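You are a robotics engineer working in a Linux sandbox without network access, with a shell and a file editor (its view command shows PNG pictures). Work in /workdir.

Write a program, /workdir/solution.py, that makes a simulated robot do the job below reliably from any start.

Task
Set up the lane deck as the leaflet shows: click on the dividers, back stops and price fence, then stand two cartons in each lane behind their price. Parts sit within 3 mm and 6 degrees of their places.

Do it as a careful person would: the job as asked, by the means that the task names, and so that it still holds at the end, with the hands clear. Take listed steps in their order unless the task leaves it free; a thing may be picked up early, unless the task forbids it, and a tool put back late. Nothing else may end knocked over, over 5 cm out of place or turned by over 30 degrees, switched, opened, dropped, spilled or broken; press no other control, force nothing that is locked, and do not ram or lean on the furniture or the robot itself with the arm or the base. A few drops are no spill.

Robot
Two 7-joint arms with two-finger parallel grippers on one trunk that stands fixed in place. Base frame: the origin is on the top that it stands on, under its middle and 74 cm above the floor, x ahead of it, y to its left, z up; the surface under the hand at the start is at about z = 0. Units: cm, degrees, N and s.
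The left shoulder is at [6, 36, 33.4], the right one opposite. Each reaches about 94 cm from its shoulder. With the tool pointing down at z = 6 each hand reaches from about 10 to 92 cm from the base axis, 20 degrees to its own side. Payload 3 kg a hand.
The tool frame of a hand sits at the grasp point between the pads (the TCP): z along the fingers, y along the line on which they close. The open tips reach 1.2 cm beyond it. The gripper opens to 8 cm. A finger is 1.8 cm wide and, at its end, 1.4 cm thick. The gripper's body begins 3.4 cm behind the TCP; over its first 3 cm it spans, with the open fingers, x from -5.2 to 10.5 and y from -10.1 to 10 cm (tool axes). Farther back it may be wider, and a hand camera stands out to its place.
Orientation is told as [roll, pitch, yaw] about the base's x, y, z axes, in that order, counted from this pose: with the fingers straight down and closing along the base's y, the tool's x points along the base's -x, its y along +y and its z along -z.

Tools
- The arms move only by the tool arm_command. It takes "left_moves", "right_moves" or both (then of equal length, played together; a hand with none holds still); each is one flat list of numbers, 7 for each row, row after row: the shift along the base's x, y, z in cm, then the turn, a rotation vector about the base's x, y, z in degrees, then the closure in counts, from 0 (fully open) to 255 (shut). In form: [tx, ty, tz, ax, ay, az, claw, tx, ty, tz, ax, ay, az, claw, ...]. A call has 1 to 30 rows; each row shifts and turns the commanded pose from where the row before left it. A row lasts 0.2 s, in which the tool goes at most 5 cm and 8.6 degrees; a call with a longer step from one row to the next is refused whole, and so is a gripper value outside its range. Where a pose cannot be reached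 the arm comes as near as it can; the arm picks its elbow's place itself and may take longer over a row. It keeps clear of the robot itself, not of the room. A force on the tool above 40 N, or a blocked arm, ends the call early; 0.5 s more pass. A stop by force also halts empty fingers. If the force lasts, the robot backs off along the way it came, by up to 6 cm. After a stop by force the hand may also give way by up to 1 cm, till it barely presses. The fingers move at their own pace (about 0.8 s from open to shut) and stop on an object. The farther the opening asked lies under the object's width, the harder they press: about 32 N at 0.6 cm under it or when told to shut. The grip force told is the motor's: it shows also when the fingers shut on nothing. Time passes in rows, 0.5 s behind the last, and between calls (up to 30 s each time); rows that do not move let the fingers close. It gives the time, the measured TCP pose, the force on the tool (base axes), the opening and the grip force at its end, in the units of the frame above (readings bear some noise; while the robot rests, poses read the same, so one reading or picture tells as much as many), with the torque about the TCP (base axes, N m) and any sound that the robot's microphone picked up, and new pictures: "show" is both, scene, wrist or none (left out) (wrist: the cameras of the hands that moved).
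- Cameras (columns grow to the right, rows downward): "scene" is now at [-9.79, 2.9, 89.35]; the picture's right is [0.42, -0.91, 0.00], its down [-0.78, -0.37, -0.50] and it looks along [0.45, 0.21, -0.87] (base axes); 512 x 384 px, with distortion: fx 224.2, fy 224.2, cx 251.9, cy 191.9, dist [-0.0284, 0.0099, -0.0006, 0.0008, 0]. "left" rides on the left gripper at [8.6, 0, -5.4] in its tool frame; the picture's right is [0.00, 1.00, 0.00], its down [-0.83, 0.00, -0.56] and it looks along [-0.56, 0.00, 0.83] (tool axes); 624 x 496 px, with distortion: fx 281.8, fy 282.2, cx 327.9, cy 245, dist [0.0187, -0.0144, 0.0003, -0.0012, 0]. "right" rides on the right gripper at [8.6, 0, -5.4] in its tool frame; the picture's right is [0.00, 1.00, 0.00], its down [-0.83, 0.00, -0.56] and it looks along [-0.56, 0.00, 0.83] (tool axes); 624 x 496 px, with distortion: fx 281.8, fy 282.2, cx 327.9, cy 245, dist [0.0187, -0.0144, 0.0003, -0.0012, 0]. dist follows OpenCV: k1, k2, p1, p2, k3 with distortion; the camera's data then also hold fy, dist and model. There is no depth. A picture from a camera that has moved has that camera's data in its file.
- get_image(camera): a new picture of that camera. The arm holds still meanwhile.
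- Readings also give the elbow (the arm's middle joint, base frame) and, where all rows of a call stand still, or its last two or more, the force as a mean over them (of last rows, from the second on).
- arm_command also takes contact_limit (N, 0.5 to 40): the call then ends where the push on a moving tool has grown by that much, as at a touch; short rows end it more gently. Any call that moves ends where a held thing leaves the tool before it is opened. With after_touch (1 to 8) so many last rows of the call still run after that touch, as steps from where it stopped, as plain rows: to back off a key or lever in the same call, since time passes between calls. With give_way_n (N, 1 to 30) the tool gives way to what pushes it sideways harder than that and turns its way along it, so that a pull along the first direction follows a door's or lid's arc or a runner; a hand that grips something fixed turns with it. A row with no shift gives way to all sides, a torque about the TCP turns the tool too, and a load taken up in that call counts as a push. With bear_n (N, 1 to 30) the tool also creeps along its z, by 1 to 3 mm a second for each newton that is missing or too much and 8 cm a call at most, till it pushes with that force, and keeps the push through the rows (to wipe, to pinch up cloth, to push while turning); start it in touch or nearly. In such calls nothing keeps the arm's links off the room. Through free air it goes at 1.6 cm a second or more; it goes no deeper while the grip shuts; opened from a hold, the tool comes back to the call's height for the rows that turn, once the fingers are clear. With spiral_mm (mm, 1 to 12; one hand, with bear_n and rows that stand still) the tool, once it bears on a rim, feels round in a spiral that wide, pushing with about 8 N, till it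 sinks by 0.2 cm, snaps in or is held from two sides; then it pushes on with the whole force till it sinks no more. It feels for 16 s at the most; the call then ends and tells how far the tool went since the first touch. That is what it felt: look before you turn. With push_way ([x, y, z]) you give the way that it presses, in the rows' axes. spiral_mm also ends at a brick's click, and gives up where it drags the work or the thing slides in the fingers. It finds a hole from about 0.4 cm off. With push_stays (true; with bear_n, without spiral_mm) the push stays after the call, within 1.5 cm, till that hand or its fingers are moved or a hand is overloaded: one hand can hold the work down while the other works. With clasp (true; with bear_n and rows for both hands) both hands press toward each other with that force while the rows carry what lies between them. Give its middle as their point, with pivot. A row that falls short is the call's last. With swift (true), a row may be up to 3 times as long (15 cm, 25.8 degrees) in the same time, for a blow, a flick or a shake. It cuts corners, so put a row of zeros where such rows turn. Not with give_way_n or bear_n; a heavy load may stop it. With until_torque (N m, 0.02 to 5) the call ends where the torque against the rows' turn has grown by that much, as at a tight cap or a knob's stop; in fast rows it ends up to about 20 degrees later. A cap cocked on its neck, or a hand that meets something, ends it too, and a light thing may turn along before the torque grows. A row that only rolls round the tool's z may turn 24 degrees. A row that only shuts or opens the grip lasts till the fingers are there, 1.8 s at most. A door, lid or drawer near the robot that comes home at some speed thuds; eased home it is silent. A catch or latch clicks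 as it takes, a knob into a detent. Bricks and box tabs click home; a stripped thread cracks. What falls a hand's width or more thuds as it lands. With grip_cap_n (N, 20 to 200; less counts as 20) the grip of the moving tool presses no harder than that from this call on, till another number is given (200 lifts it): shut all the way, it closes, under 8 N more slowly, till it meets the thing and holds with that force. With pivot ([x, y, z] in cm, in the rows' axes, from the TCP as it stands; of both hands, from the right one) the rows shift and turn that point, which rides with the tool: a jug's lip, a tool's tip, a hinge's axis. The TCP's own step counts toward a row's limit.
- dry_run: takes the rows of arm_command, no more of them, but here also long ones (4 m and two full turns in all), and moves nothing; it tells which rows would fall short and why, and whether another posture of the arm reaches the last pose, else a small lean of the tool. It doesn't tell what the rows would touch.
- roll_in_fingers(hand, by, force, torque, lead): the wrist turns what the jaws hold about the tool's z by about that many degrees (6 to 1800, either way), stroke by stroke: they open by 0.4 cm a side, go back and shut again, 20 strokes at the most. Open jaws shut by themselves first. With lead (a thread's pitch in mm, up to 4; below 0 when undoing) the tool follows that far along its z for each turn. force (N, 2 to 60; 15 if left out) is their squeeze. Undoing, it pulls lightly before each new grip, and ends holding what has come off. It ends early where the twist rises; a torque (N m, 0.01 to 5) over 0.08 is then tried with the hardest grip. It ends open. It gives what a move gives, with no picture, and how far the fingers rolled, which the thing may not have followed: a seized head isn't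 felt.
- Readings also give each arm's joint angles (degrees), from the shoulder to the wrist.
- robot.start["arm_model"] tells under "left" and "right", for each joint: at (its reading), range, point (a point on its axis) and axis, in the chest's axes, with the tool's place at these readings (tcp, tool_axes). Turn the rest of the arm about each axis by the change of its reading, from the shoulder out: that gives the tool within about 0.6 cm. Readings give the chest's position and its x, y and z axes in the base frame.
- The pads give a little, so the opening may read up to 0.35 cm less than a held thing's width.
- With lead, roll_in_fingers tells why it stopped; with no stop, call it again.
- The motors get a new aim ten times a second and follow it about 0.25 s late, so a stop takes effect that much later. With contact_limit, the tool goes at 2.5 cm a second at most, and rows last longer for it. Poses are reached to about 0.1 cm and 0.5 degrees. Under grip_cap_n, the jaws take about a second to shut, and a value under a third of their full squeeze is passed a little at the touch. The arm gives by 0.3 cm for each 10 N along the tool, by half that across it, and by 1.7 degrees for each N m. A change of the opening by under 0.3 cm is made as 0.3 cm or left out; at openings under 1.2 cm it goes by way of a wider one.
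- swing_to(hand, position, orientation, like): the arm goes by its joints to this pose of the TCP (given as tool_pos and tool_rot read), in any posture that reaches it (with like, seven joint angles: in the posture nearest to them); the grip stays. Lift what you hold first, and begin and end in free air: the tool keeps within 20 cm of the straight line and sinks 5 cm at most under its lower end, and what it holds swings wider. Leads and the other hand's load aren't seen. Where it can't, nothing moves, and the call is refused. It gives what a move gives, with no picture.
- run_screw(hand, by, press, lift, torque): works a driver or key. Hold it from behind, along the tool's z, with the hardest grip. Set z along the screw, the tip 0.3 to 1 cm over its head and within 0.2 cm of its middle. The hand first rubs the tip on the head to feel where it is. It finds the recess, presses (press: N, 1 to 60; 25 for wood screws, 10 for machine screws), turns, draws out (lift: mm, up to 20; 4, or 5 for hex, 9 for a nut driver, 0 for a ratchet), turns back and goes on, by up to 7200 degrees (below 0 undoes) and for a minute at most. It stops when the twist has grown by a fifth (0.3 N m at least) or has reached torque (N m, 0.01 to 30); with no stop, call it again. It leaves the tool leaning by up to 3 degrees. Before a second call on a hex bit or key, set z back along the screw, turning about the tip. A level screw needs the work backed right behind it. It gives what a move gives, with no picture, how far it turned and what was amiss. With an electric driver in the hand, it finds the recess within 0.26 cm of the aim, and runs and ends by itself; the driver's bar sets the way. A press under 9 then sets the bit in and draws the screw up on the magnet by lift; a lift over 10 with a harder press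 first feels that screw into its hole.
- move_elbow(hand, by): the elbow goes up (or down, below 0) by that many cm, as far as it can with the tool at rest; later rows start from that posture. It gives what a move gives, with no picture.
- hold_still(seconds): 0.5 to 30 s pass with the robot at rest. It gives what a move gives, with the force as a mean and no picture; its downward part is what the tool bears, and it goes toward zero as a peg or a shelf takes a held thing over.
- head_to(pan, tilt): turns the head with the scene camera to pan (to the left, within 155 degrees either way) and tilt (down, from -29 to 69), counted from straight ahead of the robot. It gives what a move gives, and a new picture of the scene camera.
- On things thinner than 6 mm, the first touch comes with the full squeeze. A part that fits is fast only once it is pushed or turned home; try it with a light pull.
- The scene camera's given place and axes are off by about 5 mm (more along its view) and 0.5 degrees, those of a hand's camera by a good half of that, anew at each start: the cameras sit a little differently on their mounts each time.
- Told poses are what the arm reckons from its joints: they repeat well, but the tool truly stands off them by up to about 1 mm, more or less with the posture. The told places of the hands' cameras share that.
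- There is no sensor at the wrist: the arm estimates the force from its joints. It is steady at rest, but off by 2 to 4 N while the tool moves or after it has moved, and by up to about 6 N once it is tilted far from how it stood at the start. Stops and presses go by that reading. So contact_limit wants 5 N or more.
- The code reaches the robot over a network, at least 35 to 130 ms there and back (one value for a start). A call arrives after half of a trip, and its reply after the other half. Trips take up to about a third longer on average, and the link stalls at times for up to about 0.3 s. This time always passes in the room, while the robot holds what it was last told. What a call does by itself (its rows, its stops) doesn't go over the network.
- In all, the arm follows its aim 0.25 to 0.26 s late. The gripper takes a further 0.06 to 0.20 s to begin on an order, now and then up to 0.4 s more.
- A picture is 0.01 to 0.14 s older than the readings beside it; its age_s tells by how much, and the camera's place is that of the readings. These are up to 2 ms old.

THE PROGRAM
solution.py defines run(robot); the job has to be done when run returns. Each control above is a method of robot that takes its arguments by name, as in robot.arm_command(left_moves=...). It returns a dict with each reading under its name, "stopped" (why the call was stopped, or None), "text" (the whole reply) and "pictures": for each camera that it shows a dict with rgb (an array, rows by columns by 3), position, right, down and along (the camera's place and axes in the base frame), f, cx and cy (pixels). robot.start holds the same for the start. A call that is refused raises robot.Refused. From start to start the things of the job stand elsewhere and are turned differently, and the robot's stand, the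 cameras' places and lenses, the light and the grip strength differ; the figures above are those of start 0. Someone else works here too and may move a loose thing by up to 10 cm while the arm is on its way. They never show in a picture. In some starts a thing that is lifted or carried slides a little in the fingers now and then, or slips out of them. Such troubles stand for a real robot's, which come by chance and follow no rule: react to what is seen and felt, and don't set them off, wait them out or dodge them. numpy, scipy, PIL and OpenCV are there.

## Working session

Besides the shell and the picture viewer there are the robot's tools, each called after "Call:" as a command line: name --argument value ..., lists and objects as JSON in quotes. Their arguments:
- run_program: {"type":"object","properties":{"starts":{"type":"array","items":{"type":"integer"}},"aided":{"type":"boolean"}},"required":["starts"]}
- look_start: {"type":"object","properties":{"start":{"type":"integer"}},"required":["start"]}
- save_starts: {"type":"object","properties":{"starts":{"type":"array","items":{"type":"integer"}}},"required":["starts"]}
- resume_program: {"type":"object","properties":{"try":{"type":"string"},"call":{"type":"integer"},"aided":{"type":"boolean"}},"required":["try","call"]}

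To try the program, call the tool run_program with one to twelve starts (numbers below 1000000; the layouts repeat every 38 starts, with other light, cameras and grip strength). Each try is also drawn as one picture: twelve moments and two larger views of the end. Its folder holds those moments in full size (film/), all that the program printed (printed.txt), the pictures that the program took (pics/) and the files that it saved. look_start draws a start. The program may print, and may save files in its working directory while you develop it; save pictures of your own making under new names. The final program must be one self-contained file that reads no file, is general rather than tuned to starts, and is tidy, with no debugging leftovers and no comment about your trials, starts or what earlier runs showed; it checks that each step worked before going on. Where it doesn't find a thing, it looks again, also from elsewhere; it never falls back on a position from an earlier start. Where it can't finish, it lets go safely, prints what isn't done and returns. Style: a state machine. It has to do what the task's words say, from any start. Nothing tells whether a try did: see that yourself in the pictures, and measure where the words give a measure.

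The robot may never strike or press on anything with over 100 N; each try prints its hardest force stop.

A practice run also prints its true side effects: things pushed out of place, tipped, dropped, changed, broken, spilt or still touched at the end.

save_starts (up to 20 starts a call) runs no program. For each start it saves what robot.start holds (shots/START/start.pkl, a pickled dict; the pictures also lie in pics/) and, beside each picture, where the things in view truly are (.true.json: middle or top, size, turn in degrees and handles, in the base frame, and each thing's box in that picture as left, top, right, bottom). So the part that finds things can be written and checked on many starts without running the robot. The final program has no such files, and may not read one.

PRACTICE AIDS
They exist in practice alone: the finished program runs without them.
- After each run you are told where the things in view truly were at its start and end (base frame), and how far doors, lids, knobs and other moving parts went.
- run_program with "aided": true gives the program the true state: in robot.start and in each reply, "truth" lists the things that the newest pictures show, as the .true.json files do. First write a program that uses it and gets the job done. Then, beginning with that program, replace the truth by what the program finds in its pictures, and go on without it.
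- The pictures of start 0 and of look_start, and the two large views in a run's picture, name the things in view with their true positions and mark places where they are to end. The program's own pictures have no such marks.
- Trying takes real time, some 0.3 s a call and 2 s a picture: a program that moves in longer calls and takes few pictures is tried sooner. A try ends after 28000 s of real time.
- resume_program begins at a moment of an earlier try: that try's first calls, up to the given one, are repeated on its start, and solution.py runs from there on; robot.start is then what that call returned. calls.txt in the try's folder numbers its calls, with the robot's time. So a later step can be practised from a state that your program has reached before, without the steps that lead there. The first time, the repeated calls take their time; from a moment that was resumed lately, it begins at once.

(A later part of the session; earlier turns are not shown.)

```bash
cd /workdir && sed -n 1,330p src/f_job.py
```

```text
# ---------------------------------------------------------------------------------------- the job

CARRYING_PACE = 2.4
MOST_SETBACKS, MOST_MOVES = 20, 80
WHOLE_TABLE = (-26, -52), (36, 48)


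class Job:
    """The state machine: each state is a method that returns the next state, or None at the end."""

    def __init__(self, robot):
        self.robot, self.readings = robot, dict(robot.start)
        self.arms = [Arm(robot, name, self.readings) for name in ('left', 'right')]
        self.arms[0].partner, self.arms[1].partner = self.arms[::-1]
        self.room = self.move = None
        self.steps, self.views = [], []
        self.lost_at, self.inspected, self.doubted = None, [], []
        self.setbacks = self.moves_begun = self.dead_ends = 0

    def run(self):
        state = self.clear_view
        while state:
            try:
                state = state()
            except self.robot.Refused as refusal:
                state = self.setback(f'a call was refused: {refusal}', self.recover if self.setbacks < MOST_SETBACKS + 5 else None)
        self.finish()

    # ---- helpers

    def open_places(self, step):
        return [place for place in step if not any(thing.place is place for thing in self.room.things)]

    def way_to(self, arm, goal, opening, then=()):
        """A way for the empty hand to the goal, from which the arm can go on along more poses, or None."""
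        body = hand_boxes(max(opening, arm.opening))
        for margin in (2.9, 1.0):
            path = self.room.route(arm, arm.tool, goal, body, self.room.obstacles(), margin, arm.joints)
            if path and arm.can_follow(path + list(then)):
                return path
        return None

    def travel(self, arm, goal, opening=FULL_OPENING):
        """Takes the empty hand to the goal."""
        path = self.way_to(arm, goal, opening)
        if path:
            arm.set_opening(opening)
        arrived = bool(path) and arm.follow(path)
        if arrived:
            arm.raise_elbow()
        return arrived

    def untwist(self, arm):
        if np.abs(arm.drift).max() > 65 and self.travel(arm, arm.ready):
            arm.untwist()

    def park(self, arm):
        if not arm.parked:
            self.untwist(arm)
            if self.travel(arm, arm.rest):
                arm.untwist()

    def make_ready(self, arm):
        self.park(arm.partner)
        self.untwist(arm)

    def look(self, arm, x, y, distance, pitch=20, yaw=0):
        """A view of a spot given in the deck's frame, or None."""
        self.make_ready(arm)
        for tool in self.room.sights(arm, moved(self.room.deck, (x, y, 1)), distance, pitch, yaw):
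            if self.travel(arm, tool):
                return arm.picture(self.room.deck)
        return None

    def nearer_arm(self, x, y):
        spot = moved(self.room.deck, (x, y, 0))
        return min(self.arms, key=lambda arm: np.linalg.norm(spot - arm.chain.shoulder) + 25 * arm.parked)

    def update(self, views, low, high):
        """Brings the things between low and high up to date with the views, and looks there for those missing."""
        room = self.room
        for thing in list(room.things):
            near, others = best_views(thing, views), room.others(thing)
            score, shown = agreement(thing, near, others)
            spot = moved(inverse(room.deck), thing.middle)[:2]
            if shown < 0.7 or (spot < low).any() or (spot > high).any():
                continue
            if thing.place and (stands_at(thing, thing.place.frame, near, others) if thing.kind in CARTONS else score > 0.2):
                continue
            seen, score = relocate(thing, near, others)
            if thing.place and thing.kind not in CARTONS and seen.is_at(thing.place.frame, 0.35, 5):
                continue
            if thing.place:
                self.setback(f'the {thing.place.name} is off its place', None)
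            thing.frame, thing.place = seen.frame, None
            if score < 0.55:
                room.things.remove(thing)
        if self.missing():
            volume = Volume(views, room.deck, low, high, room.others())
            for kind, count in self.missing().items():
                likely = [place.frame for step in self.steps for place in self.open_places(step) if place.kind is kind]
                room.things += Search(kind, volume, views, room.others()).find(count, likely)
        for place in self.open_places(self.current_step() or []):
            for thing in room.things:
                if thing.kind is place.kind and thing.kind in CARTONS and not thing.place and thing.is_at(place.frame, 0.25, 4):
                    thing.place = place

    def current_step(self):
        return next((step for step in self.steps if self.open_places(step)), None)

    def missing(self):
        counts = {kind: kind.count - sum(thing.kind is kind for thing in self.room.things) for kind in KINDS}
        return {kind: count for kind, count in counts.items() if count}

    def setback(self, text, state):
        print(text)
        self.setbacks += 1
        return state

    # ---- states: finding things

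    def clear_view(self):
        for arm in self.arms:
            high = raised(arm.tool, max(0, 40 - arm.tool[2, 3]))
            arm.follow(line(arm.tool, high) + arm.chain.sweep(high, arm.rest, arm.joints, arm.chain.solve([arm.rest])[0][0]))
            arm.untwist()
        return self.locate_deck

    def locate_deck(self):
        pan, tilt = self.robot.start['head pan, tilt']
        for turn, dip in ((0, 0), (15, -8), (-15, -8), (35, 0), (-35, 0)):
            deck = find_deck(View(self.robot.head_to(pan=pan + turn, tilt=tilt + dip)['pictures']['scene']))
            if deck is not None:
                self.room = Room(self.arms, deck)
                return self.calibrate_cameras
        return self.setback('the deck was not found', None)

    def calibrate_cameras(self):
        """Looks at the studs from several sides with each hand, and on the way at that hand's side of the table."""
        studs, self.views = [], []
        for arm in self.arms[::-1]:
            arm.mount, arm.table = np.eye(4), None
            close = [self.look(arm, -1, y, distance + 3 * self.setbacks, pitch, yaw)
                     for y, distance, pitch, yaw in ((0, 34, 25, 0), (6, 27, 15, -60), (-6, 27, 15, 60), (0, 25, 5, 0))]
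            studs.insert(0, list(filter(None, close)))
            self.views.insert(0, studs[0] + self.survey(arm))
        result = calibrate(studs, self.room.deck)
        if result is None:
            return self.setback('the studs were not made out', self.locate_deck if self.setbacks < 2 else None)
        self.room.deck, mounts = result
        self.steps = leaflet_steps(self.room.deck)
        for arm, mount, views in zip(self.arms, mounts, self.views):
            for view in views:
                view.frame = view.told @ mount
            arm.mount, arm.table = mount, table_colour(views, self.room.deck)
            for view in views:
                classify(view, arm.table, self.room.deck)
        self.views = sum(self.views, [])
        return self.take_stock

    def survey(self, arm):
        spots = [(10, 0, 10), (14, 18, 10), (14, 40, 15), (-5, 46, 30), (-8, 30, 35), (-5, 16, 30)]
        return list(filter(None, [self.look(arm, x, y * arm.side, 38, pitch) for x, y, pitch in spots]))

    def take_stock(self):
        room = self.room
        leaflet = find_leaflet(self.views, room.deck)
        room.fixtures.append(Thing(LEAFLET, leaflet) if leaflet is not None else Thing(LEAFLET, room.deck @ shift(20)))
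        self.update(self.views, *WHOLE_TABLE)
        room.clutter, self.views = find_clutter(self.views, room.deck, room.others()), []
        return self.search_table if self.missing() else self.choose

    def search_near(self):
        """Looks from all sides at the spot at which a part was lost."""
        x, y, _ = moved(inverse(self.room.deck), self.lost_at)
        arm = self.nearer_arm(x, y)
        views = list(filter(None, [self.look(arm, min(x, 20), y, distance, pitch, yaw * arm.side) for distance, pitch, yaw in
                                   ((34, 30, 0), (28, -5, 90), (28, -5, 10), (28, -5, -70), (28, -5, -150))]))
        self.update(views, np.maximum((x - 20, y - 20), WHOLE_TABLE[0]), np.minimum((x + 20, y + 20), WHOLE_TABLE[1]))
        self.room.unseen = []
        return self.search_table if self.missing() else self.choose

    def search_table(self):
        self.update([view for arm in self.arms for view in self.survey(arm)], *WHOLE_TABLE)
        for kind, count in self.missing().items():
            self.setback(f'{count} {kind.name} not found', None)
        return self.choose

    def lose(self, text, thing):
        self.lost_at = thing.middle
        self.room.things.remove(thing)
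        self.room.unseen = [shift(*thing.middle[:2]) @ box(-12, 12, -12, 12, 0, 10)]
        return self.setback(f'{thing.kind.name}: {text}', self.search_near)

    def inspect(self):
        """Looks at the deck to see that all that was put there sits at its place."""
        arm = self.nearer_arm(0, 0)
        views = list(filter(None, [self.look(arm, -2, y, 30, pitch) for y, pitch in ((9, 25), (0, 5), (-9, 25))]))
        self.update(views, (-25, -32), (22, 32))
        self.inspected = [thing for thing in self.room.things if thing.place]
        return self.search_table if self.missing() else self.choose

    # ---- states: moving a part

    def choose(self):
        """Picks the next move; what has been set is inspected before each new step and at the end."""
        self.move, step = None, self.current_step()
        unchecked = any(thing.place and thing not in self.inspected for thing in self.room.things)
        if self.setbacks >= MOST_SETBACKS or self.moves_begun >= MOST_MOVES:
            return None
        self.note_doubts()
        if self.doubted:
            return self.secure
        if step is None or unchecked and step == self.open_places(step):
            return self.inspect if unchecked else None
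        place = self.open_places(step)[0]
        self.move = next(filter(self.feasible, self.room.options(place, self.can_end)), None)
        if self.move is None:
            self.dead_ends += 1
            return self.setback(f'no way to set the {place.name}', self.search_table if self.dead_ends < 3 else None)
        self.moves_begun += 1
        return self.approach

    def note_doubts(self):
        """Doubts the clicked parts near which a hand moved while something was heard to pop off."""
        pops = [part for arm in self.arms for part in arm.pops]
        self.doubted = [thing for thing in self.room.things if thing.place and thing.kind not in CARTONS
                        and (thing in self.doubted or pops and clearance([thing.boxes], pops, far=6)[0] < 6)]
        for arm in self.arms:
            arm.pops = []

    def secure(self):
        thing = self.doubted.pop()
        self.move = next(filter(self.feasible, self.room.pressings(thing)), None)
        return self.approach if self.move else self.setback(f'the {thing.place.name} may be loose', self.choose)

    def can_end(self, move):
        self.make_ready(move.arm)
        return bool(self.way_to(move.arm, self.room.hover(move), move.grip.after, [move.goal @ move.hold] * 3))

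    def feasible(self, move):
        arm, room = move.arm, self.room
        onward = [move.end] if isinstance(move, Push) else \
            room.route(arm, move.grasp, room.hover(move), move.body, room.obstacles(move.thing), 1.0)
        if not onward:
            return False
        self.make_ready(arm)
        ending = onward[-1] if isinstance(move, Push) else move.goal @ move.hold
        return bool(self.way_to(arm, move.grip.backed(move.grasp), move.grip.before, [move.grasp] * 3 + onward + [ending] * 3))

    def approach(self):
        """Looks at the part from close by, and brings the fingers beside it."""
        move, room = self.move, self.room
        arm, thing = move.arm, move.thing
        views = []
        if thing.kind is FENCE:
            views = list(filter(None, [self.look(arm, *moved(inverse(room.deck), thing.middle)[:2], 26, 15)]))
        beside = move.grip.backed(move.grasp), move.grip.before
        if not (self.travel(arm, *beside) or self.travel(arm, arm.ready) and self.travel(arm, *beside)):
            return self.failed_grasp('the hand did not get there')
        views.append(arm.picture(room.deck))
        seen, score = relocate(thing, views, room.others(thing))
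        if score < 0.45 or not seen.is_at(thing.frame, 0.8, 8):
            return self.lose('it is not where it was seen', thing)
        thing.frame = seen.frame
        for other in room.things:
            if not other.place and np.linalg.norm(other.middle - thing.middle) < 18:
                score, shown = agreement(other, views[-1:], room.others(other))
                if score < 0 and shown > 0.6:
                    return self.lose('it is not where it was seen', other)
        if not self.close_in(move):
            return self.failed_grasp('the fingers met something')
        return self.push if isinstance(move, Push) else self.grip

    @staticmethod
    def close_in(move):
        """Takes the fingers the last of the way to the part; if they meet something, they go back."""
        arm = move.arm
        arrived = arm.go(move.grip.backed(move.grasp, 3), 1.0, contact_limit=8) and arm.go(move.grasp, 0.5, contact_limit=8)
        if not arrived and apart(arm.tool, move.grasp)[0] > 0.3:
            arm.go(move.grip.backed(arm.aim), 1.5)
            return False
        return True

    def failed_grasp(self, text):
        self.room.failed_grasps.append((self.move.arm, self.move.grasp))
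        return self.lose(text, self.move.thing)

    def push(self):
        move = self.move
        move.arm.go(move.end, 0.5, contact_limit=8)
        move.arm.go(line(move.arm.aim, move.grasp, 0.5)[0])
        move.arm.go(raised(move.arm.aim, APPROACH), 1.5)
        self.room.failed_grasps.append((move.arm, move.grasp))
        move.thing.frame = move.goal
        return self.lose('it had to be pushed into the open', move.thing)

    def grip(self):
        move = self.move
        move.arm.move_fingers(0)
        if self.holds(move):
            move.thing.place, move.tool_at_lift = None, move.arm.tool
            move.hold = inverse(move.thing.frame) @ move.arm.tool
            return self.press_again if isinstance(move, Press) and move.thing.is_at(move.goal, 0.35, 5) else self.carry
        self.let_go(move)
        return self.failed_grasp('the grip missed it')

    @staticmethod
    def holds(move):
        return abs(move.arm.opening - move.grip.width + 0.05) < 0.2 + 0.03 * move.grip.width

    @staticmethod
    def let_go(move):
        move.arm.move_fingers(move.grip.after)
        move.arm.go(move.grip.backed(move.arm.aim), 1.5)

    def dropped(self):
        move = self.move
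        back = move.thing.frame[:3, 3] - move.held[:3, 3]
        move.thing.frame = shift(*unit(back) * min(5, np.linalg.norm(back))) @ move.held
        self.let_go(move)
        return self.lose('it slipped from the fingers', move.thing)

    def way_on(self, move):
        """The way for the loaded hand to just over the move's goal, or None."""
        arm, room = move.arm, self.room
        return room.route(arm, arm.tool, room.hover(move), move.body, room.obstacles(move.thing), 1.0, arm.joints, CARRYING_PACE)
```

```bash
cd /workdir && sed -n 330,500p src/f_job.py
```

```text
    def carry(self):
        move, arm = self.move, self.move.arm
        path = self.way_on(move)
        arrived = path is not None and arm.follow(path)
        if not self.holds(move):
            return self.dropped
        if not arrived:
            arm.go(raised(arm.aim, 3), 1.0, contact_limit=8)
            return self.setback(f'{move.thing.kind.name}: its way is barred', self.reroute)
        arm.raise_elbow()
        return self.aim

    def aim(self):
        """Sees in one picture how the part sits in the fingers and where its place is."""
        move, room = self.move, self.room
        arm, others = move.arm, room.others(move.thing)
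        view = arm.picture(room.deck)
        seen = in_hand(Thing(move.thing.kind, move.held), [view], others, arm.tool, move.tool_at_lift)
        move.hold = inverse(seen.frame) @ arm.tool if seen else move.hold
        move.target = move.goal @ move.hold
        if isinstance(move, Handover):
            self.views = [view]
            return self.take_over
        if move.place and seen:
            fixed = [other for other in others if other.kind is DECK or other.place and other.kind not in CARTONS]
            move.target = deck_offset(view, fixed, [seen, *(other for other in others if other not in fixed)]) @ move.target
        if apart(arm.tool, move.target)[1] > 3 and not room.fits(move):
            return self.setback(f'{move.thing.kind.name}: it has swung in the fingers', self.reroute)
        return self.click if move.place and move.thing.kind not in CARTONS else self.stand

    def take_over(self):
        """The other hand grips the part by its top; then the first one lets go and leaves."""
        given = self.move
        given.arm.waiting = True
        taken = self.reach_for(given)
        if taken and self.close_in(taken):
            taken.arm.move_fingers(0)
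            self.let_go(given if self.holds(taken) else taken)
        self.move = taken if taken and given.arm.claw < 255 else given
        self.move.arm.waiting, self.move.arm.partner.waiting = True, False
        self.park(self.move.arm.partner)
        self.move.arm.waiting = False
        if not self.holds(self.move):
            return self.dropped
        if self.move is given:
            self.room.failed_grasps += [(taken.arm, taken.grasp)] if taken else []
            return self.setback(f'{given.thing.kind.name}: the other hand did not get it', self.reroute)
        taken.hold, taken.tool_at_lift = inverse(given.thing.frame) @ taken.arm.tool, taken.arm.tool
        return self.reroute

    def reach_for(self, given):
        """Brings the free hand before the part in the other one; gives its move, or None."""
        room, giver, arm, thing = self.room, given.arm, given.arm.partner, given.thing
        for _ in range(3):
            thing.frame = expected = given.held
            move = next((move for move in room.receptions(given)
                         if self.way_to(arm, move.grip.backed(move.grasp), move.grip.before, [move.grasp] * 3)), None)
            if move is None or not self.travel(arm, move.grip.backed(move.grasp), move.grip.before):
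                break
            views, others = self.views + [arm.picture(room.deck)], room.others(thing) + [giver.hand_as_thing()]
            thing.frame = (in_hand(thing, views, others, giver.tool, given.tool_at_lift) or thing).frame
            given.hold = inverse(thing.frame) @ giver.tool
            if thing.is_at(expected, 0.6, 6):
                return move
        return None

    def click(self):
        move, arm = self.move, self.move.arm

        def height():
            return arm.tool[2, 3] - move.target[2, 3]

        arm.last_sound = None
        if arm.go(raised(move.target, STUD_HEIGHT + 0.3), 0.5, contact_limit=8):
            arm.send(line(arm.aim, raised(move.target, 0.3), 0.2))
        if arm.last_sound != 'snap' and height() < 0.48:
            arm.press()
        elif arm.last_sound != 'snap' and height() < 1.8:
            arm.feel_round()
        if arm.last_sound != 'snap' and height() < 0.6 and self.holds(move):
            self.press_anew(move)
        if arm.last_sound == 'snap':
            return self.release
        if not self.holds(move):
            return self.dropped
        arm.go(self.room.hover(move), 0.5)
        move.tries += 1
        return self.setback(f'the {move.place.name} did not click', self.aim if move.tries < 2 else self.reroute)

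    def press_anew(self, move):
        """Lets the part settle on its studs, and presses it with a new grip."""
        arm = move.arm
        arm.move_fingers(move.grip.after)
        move.hold = move.grip.tool
        arm.go(raised(move.goal @ move.hold, 0.3), 0.3, contact_limit=8)
        arm.move_fingers(0)
        if self.holds(move) and arm.last_sound != 'snap':
            arm.press()

    def press_again(self):
        self.move.arm.last_sound = None
        self.move.arm.press()
        return self.release

    def stand(self):
        """Lowers the part till it touches; if it lands on an edge in its lane, it is tried a little beside."""
        move, arm = self.move, self.move.arm
        height = arm.tool[2, 3] - move.target[2, 3]
        for ahead in (0, 0.15, -0.15) if move.place else (0,):
            target = shift(*ahead * self.room.deck[:3, 0]) @ move.target
            if arm.go(raised(target, height), 0.5, contact_limit=7) and arm.go(raised(target, 1.2), 0.5, contact_limit=7):
                arm.go(raised(target, min(0, (move.goal @ move.grip.tool - target)[2, 3]) - 0.08), 0.3, contact_limit=7)
            if not self.holds(move):
                return self.dropped
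            if arm.tool[2, 3] - target[2, 3] < (0.6 if move.place else 2.0):
                return self.release
            arm.go(raised(target, height), 1.0)
        return self.setback(f'the {move.thing.kind.name} met something', self.reroute)

    def reroute(self):
        """Finds another end for the move of the part in the hand."""
        move = self.move
        if not self.holds(move):
            return self.dropped
        move.thing.frame = move.held
        for other in self.room.onward(move) if move.tries < 5 else ():
            path = self.way_on(other)
            if path and move.arm.can_follow(path + [other.goal @ other.hold] * 3):
                other.tries, other.tool_at_lift = move.tries + 1, move.tool_at_lift
                self.move = other
                return self.carry
        return self.put_down

    def put_down(self):
        """Lowers the part in the hand onto whatever is below it."""
        move, arm, obstacles = self.move, self.move.arm, self.room.obstacles(self.move.thing)
        move.thing.frame = move.held
        path = line(arm.tool, raised(arm.tool, -move.thing.lowest), 0.3)
        clear = itertools.takewhile(lambda tool: clearance([tool @ move.grip.hand_after], obstacles)[0] > 0.4, path)
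        arm.follow(list(clear), contact_limit=7)
        self.let_go(move)
        return self.lose('it was put down where it hung', move.thing)

    def release(self):
        move = self.move
        move.thing.frame, move.thing.place = move.goal, move.place
        self.room.used_spots.append(move.goal[:3, 3])
        self.inspected = [thing for thing in self.inspected if thing is not move.thing]
        self.let_go(move)
        return self.choose if move.thing.upright else self.lose('it was laid down', move.thing)

    def recover(self):
        """Starts afresh after a refused call, with the hands empty."""
        for arm in self.arms:
            arm.aim, arm.waiting = arm.tool, False
        if self.move and self.move.thing in self.room.things and self.holds(self.move):
            return self.put_down
        return self.search_table if self.steps else self.locate_deck

    def finish(self):
        if self.room:
            for arm in self.arms:
                self.park(arm)
        left = [place.name for step in self.steps for place in self.open_places(step)]
        print('not done: ' + ', '.join(left) if left else 'the lane deck is set up' if self.steps else 'nothing is done')


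def run(robot):
    Job(robot).run()
```

```bash
cd /workdir && cat src/d_arm.py
```

```text
# ---------------------------------------------------------------------------------------- the arms

TOOL_DOWN = np.diag([-1.0, 1.0, -1.0, 1.0])
CAMERA_ON_TOOL = pose((8.6, 0, -5.4), unit(np.array([[0, 1, 0], [-0.83, 0, -0.56], [-0.56, 0, 0.83]])).T)
FULL_OPENING = 8.0
HAND_BODY = np.array([
    box(-2.1, 2.1, -10.4, 10.4, -10.3, -3.3),       # palm
    box(-5.4, 3.3, -2.0, 2.0, -10.3, -4.2),         # block beside the palm
    box(7.3, 11.5, -2.4, 2.4, -8.5, -4.4),          # camera
    box(2.0, 8.0, -1.2, 1.2, -10.3, -6.0),          # its stalk
    box(-5.5, 5.5, -5.5, 5.5, -29.0, -10.3)])       # flange and wrist


def finger_boxes(opening):
    half = opening / 2
    return np.array([box(-wide, wide, side * (half + inner), side * (half + outer), *span)
                     for side in (1, -1)
                     for wide, inner, outer, span in ((0.9, 0.0, 1.45, (0.0, 1.25)), (1.0, 0.0, 1.85, (-1.0, 0.0)),
                                                      (1.1, 0.1, 2.6, (-3.4, -1.0)))])


def hand_boxes(opening):
    return np.concatenate([finger_boxes(opening), HAND_BODY])


def tool_pose(position, roll_pitch_yaw):
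    return pose(position, Rotation.from_euler('xyz', roll_pitch_yaw, degrees=True).as_matrix()) @ TOOL_DOWN


def yaw_and_lean(tools):
    """Splits tool orientations into a turn about the vertical and a lean (rotation vector) before it."""
    quaternion = Rotation.from_matrix((tools @ TOOL_DOWN)[..., :3, :3]).as_quat()
    yaw = 2 * np.degrees(np.arctan2(quaternion[..., 2], quaternion[..., 3]))
    upright = Rotation.from_rotvec(np.multiply.outer(yaw, (0, 0, 1)), degrees=True)
    return yaw, (upright.inv() * Rotation.from_quat(quaternion)).as_rotvec(degrees=True)


class Chain:
    """The kinematics of one arm."""

    def __init__(self, model, start):
        chest = pose(start['chest position'], np.array(start['chest axes']).T)
        self.zero, self.limits = np.array(model['at']), np.array(model['range'])
        self.points = moved(chest, model['point'])
        self.axes = unit(np.array(model['axis']) @ chest[:3, :3].T)
        self.tool = chest @ pose(model['tcp'], np.array(model['tool_axes']).T)
        self.shoulder = self.points[0]
        self.sense = np.sign(self.axes[0, 2])

    def forward(self, joints):
        """The tool's pose and the joints' points and axes, for rows of joint angles."""
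        angles = np.radians(joints - self.zero)[..., None, None]
        turn, place = np.eye(3), np.zeros((len(joints), 3))
        points, axes = [], []
        for index, (point, axis) in enumerate(zip(self.points, self.axes)):
            cross = np.cross(np.eye(3), axis)
            points.append(place + turn @ point)
            turn = turn @ (np.eye(3) + np.sin(angles[:, index]) * cross + (1 - np.cos(angles[:, index])) * (cross @ cross))
            place = points[-1] - turn @ point
            axes.append(turn @ axis)
        frames = np.tile(np.eye(4), (len(joints), 1, 1))
        frames[:, :3, :3], frames[:, :3, 3] = turn, place
        return frames @ self.tool, np.stack(points, 1), np.stack(axes, 1)

    def bearing(self, tools):
        """The direction from the shoulder to the wrist."""
        wrist = tools[..., :3, 3] - 20 * tools[..., :3, 2] - self.shoulder
        return np.degrees(np.arctan2(wrist[..., 1], wrist[..., 0]))

    def solve(self, tools, seeds=None):
        """Joint angles with the elbow up for these poses, and the strain of each (inf: out of reach)."""
        tools = np.asarray(tools)
        low, high = self.limits[:, 0] + 4, self.limits[:, 1] - (4, 4, 4, 2, 4, 4, 4)
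        if seeds is None:
            bearing = self.bearing(tools)
            seeds = np.tile([0.0, 15, 0, 120, 0, 45, 0], (len(tools), 1))
            seeds[:, 0] = self.sense * bearing
            seeds[:, 6] = wrap(self.sense * (bearing - yaw_and_lean(tools)[0]), self.limits[6].mean())
        joints = np.clip(seeds, low, high)
        for iteration in range(36):
            reached, points, axes = self.forward(joints)
            turn = Rotation.from_matrix(tools[:, :3, :3] @ reached[:, :3, :3].transpose(0, 2, 1)).as_rotvec()
            error = np.c_[tools[:, :3, 3] - reached[:, :3, 3], 20 * turn]
            jacobian = np.concatenate([np.cross(axes, reached[:, None, :3, 3] - points), 20 * axes], 2)
            jacobian = np.radians(jacobian.transpose(0, 2, 1))
            pull = 0.5 * (np.clip(joints, low + 6, high - 6) - joints)
            pull[:, 2] -= 0.08 * joints[:, 2]
            pull *= iteration < 30
            rest = error[..., None] - jacobian @ pull[..., None]
            gram = jacobian @ jacobian.transpose(0, 2, 1) + 3e-4 * np.eye(6)
            step = pull + (jacobian.transpose(0, 2, 1) @ np.linalg.solve(gram, rest))[..., 0]
            joints = np.clip(joints + step / np.maximum(1, np.abs(step).max(1, keepdims=True) / 15), low, high)
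        margin = np.minimum(joints - low, high - joints)
        margin[:, 3] = np.minimum(2 * margin[:, 3], joints[:, 3] - 35)
        drop = np.maximum(0, self.shoulder[2] + 12 - points[:, 3, 2])
        strain = (np.maximum(0, 1 - margin / 20) ** 2).sum(1) * 3 + (joints[:, 2] / 45) ** 2 + (drop / 8) ** 2
        return joints, np.where((np.linalg.norm(error, axis=1) < 0.05) & (margin[:, 3] >= 0), strain, np.inf)

    def link_boxes(self, joints):
        """Boxes round the upper arm, the forearm and the wrist."""
        _, points, axes = self.forward(joints)
        wrist_end = points[:, 6] + axes[:, 6] * ((points[:, 5] - points[:, 6]) * axes[:, 6]).sum(1, keepdims=True)
        links = ((points[:, 1], points[:, 3], axes[:, 3], 8.0), (points[:, 3], points[:, 4], axes[:, 3], 8.5),
                 (points[:, 5], wrist_end, axes[:, 5], 6.0))
        boxes = np.tile(np.eye(4), (len(joints), len(links), 1, 1))
        for index, (first, second, across, radius) in enumerate(links):
            along = unit(second - first)
            columns = ((second - first) / 2 + 5.5 * along, radius * across, radius * np.cross(along, across))
            boxes[:, index, :3] = np.stack(columns + ((first + second) / 2,), axis=2)
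        return boxes

    def sweep(self, first, second, first_joints, second_joints, pace=3.8):
        """Poses from one to the other, round the shoulder and the way that the wrist can turn."""
        ends = np.array([first, second])
        yaw, lean = yaw_and_lean(ends)
        yaw = wrap(yaw, self.bearing(ends) - self.sense * np.array([first_joints[6], second_joints[6]]))
        way = np.linspace(*ends[:, :3, 3], 400) - self.shoulder
        radius = np.hypot(way[:, :1], way[:, 1:2])
        way[:, :2] *= np.maximum(1, np.linspace(*np.minimum(radius[[0, -1]], 38), 400) / radius)
        gone = np.r_[0, np.cumsum(np.linalg.norm(np.diff(way, axis=0), axis=1) + 1e-9)]
        turns = np.c_[yaw, lean]
        count = math.ceil(max(gone[-1] / pace, np.linalg.norm(turns[1] - turns[0]) / 7.5, 1))
        places = np.transpose([np.interp(np.linspace(0, gone[-1], count + 1), gone, column) for column in way.T])
        return [shift(*self.shoulder + place) @ spin(z=turn[0]) @ spin(*turn[1:]) @ TOOL_DOWN
                for place, turn in zip(places, np.linspace(*turns, count + 1))][1:]


def raised(frame, height):
    return shift(z=height) @ frame


def line(first, second, pace=3.8):
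    """Poses on the straight way from one to the other, one for each row."""
    step = step_between(first, second)
    length, angle = apart(first, second)
    count = math.ceil(max(length / pace, angle / (2 * pace)) - 1e-3)
    return [pose(first[:3, 3] + share * step[:3], (spin(*share * step[3:]) @ first)[:3, :3])
            for share in np.linspace(0, 1, count + 1)[1:]]


class Arm:
    """One arm with its gripper and its camera."""

    def __init__(self, robot, name, readings):
        self.robot, self.name, self.readings = robot, name, readings
        self.chain = Chain(robot.start['arm_model'][name], robot.start)
        self.side = np.sign(self.chain.shoulder[1])
        self.rest = tool_pose(self.chain.shoulder + (6, 54 * self.side, 6), (0, 0, 70 * self.side))
        self.ready = tool_pose(self.chain.shoulder + (42, -8 * self.side, 10), (0, 0, 0))
        self.aim, self.claw, self.halted, self.last_sound = self.tool, 0, False, None
        self.mount, self.table = np.eye(4), None
        self.partner, self.waiting, self.pops = None, False, []

    def read(self, what):
        return np.array(self.readings[f'{self.name}_{what}'], float)

    @property
    def tool(self):
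        return tool_pose(self.read('tool_pos'), self.read('tool_rot'))

    @property
    def joints(self):
        return self.read('joint angles')

    @property
    def opening(self):
        return float(self.read('gripper_width'))

    @property
    def parked(self):
        return apart(self.tool, self.rest)[0] < 5

    def boxes(self):
        return np.concatenate([self.tool @ hand_boxes(self.opening), self.chain.link_boxes(self.joints[None])[0]])

    def hand_as_thing(self):
        return Thing(Kind('hand', Shape(*(moved(part, CUBE) for part in hand_boxes(self.opening))), PALE, [], False, 1), self.tool)

    @property
    def keep_out(self):
        """The room that the other arm takes up while it waits in a handover."""
        return list(self.partner.boxes()) if self.partner.waiting else []

    @property
    def drift(self):
        """How far the joints stand off the posture with the elbow over the hand."""
        joints, strain = self.chain.solve([self.tool])
        return self.joints - joints[0] if np.isfinite(strain[0]) else np.zeros(7)

    def rows(self, path):
        return [value for a, b in zip([self.aim, *path], path) for value in (*step_between(a, b).tolist(), self.claw)]

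    def send(self, path, **options):
        """Sends one row for each pose, and notes whether a part is heard to snap on or to pop off."""
        reply = self.robot.arm_command(**{f'{self.name}_moves': self.rows(path)}, **options)
        self.readings.update(reply)
        fell_short = 'out of reach' in reply['text'] and np.greater(apart(self.tool, path[-1]), (0.3, 2)).any()
        self.halted = bool(reply['stopped']) or fell_short
        for sound in re.findall(r'\b(snap|pop)', str(reply.get('heard'))):
            self.last_sound = sound
            if sound == 'pop':
                self.pops += [part for tool in (self.aim, *path) for part in tool @ hand_boxes(self.opening)]
        self.aim = self.tool if self.halted else path[-1]

    def follow(self, path, **options):
        """Goes along the poses through free air; false if the arm was halted on the way."""
        for at in range(0, len(path), 30):
            self.send(path[at:at + 30], **options)
            if self.halted:
                return False
            # What the arm stands off its aim is made up for in the next rows; small misses would only make it hunt.
            distance, angle = apart(self.aim, self.tool)
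            if distance < 0.5 and angle < 1.0 or at + 30 >= len(path):
                self.aim = pose((self.tool if distance > 0.07 else self.aim)[:3, 3], (self.tool if angle > 0.55 else self.aim)[:3, :3])
        return True

    def go(self, target, pace=3.8, **options):
        return self.follow(line(self.aim, target, pace), **options)

    def can_follow(self, path):
        corners = np.unique(np.linspace(0, len(path) - 1, 30).round().astype(int))
        try:
            reply = self.robot.dry_run(**{f'{self.name}_moves': self.rows([path[at] for at in corners])})
        except self.robot.Refused:
            return False
        return 'every row is in reach' in reply['text']

    def set_opening(self, opening):
        """Sets the opening that the fingers go to with the next rows."""
        self.claw = int(np.clip(round(255 * (1 - opening / FULL_OPENING)), 0, 255))

    def move_fingers(self, opening):
        self.set_opening(opening)
        self.send([self.aim])

    def press(self):
        """From a light touch, pushes down harder and harder till a snap is heard, giving way to the sides."""
        for depth in (0.8, 0.16, 0.16, 0.16, 0.16):
            aside = 0.012 * self.read('ft_force')[:2] * (depth < 0.8)
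            self.send(line(self.aim, shift(*aside, -depth) @ self.aim, 0.16))
            if self.last_sound == 'snap' or self.halted or self.read('ft_force')[2] > 25:
                break
        self.ease()

    def feel_round(self):
        """Bears down in a spiral till the load sinks in."""
        self.send([self.aim] * 3, bear_n=20, spiral_mm=4, push_way=[0, 0, -1])
        self.aim = self.tool
        self.ease()

    def ease(self):
        """Takes the downward push off the tool."""
        self.send([raised(self.aim, self.tool[2, 3] - self.aim[2, 3])])

    def raise_elbow(self):
        """Brings the elbow back over the hand, with the tool at rest."""
        sag = self.chain.forward(self.joints[None] - self.drift)[1][0, 3, 2] - self.read('elbow')[2]
        if sag > 2:
            self.readings.update(self.robot.move_elbow(hand=self.name, by=sag))

    def untwist(self):
        """Swings the joints to their plain posture; this takes free air all round the hand."""
        if np.abs(self.drift).max() > 15:
            try:
                self.readings.update(self.robot.swing_to(
                    hand=self.name, position=self.read('tool_pos').tolist(), orientation=self.read('tool_rot').tolist(),
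                    like=(self.joints - self.drift).tolist()))
                self.aim = self.tool
            except self.robot.Refused:
                print(f'the {self.name} arm keeps its posture')

    def picture(self, deck):
        picture = self.robot.get_image(camera=self.name)['pictures'][self.name]
        view = View(picture, self.mount, self.tool @ hand_boxes(self.opening)[:7])
        if self.table is not None:
            classify(view, self.table, deck)
        return view
```

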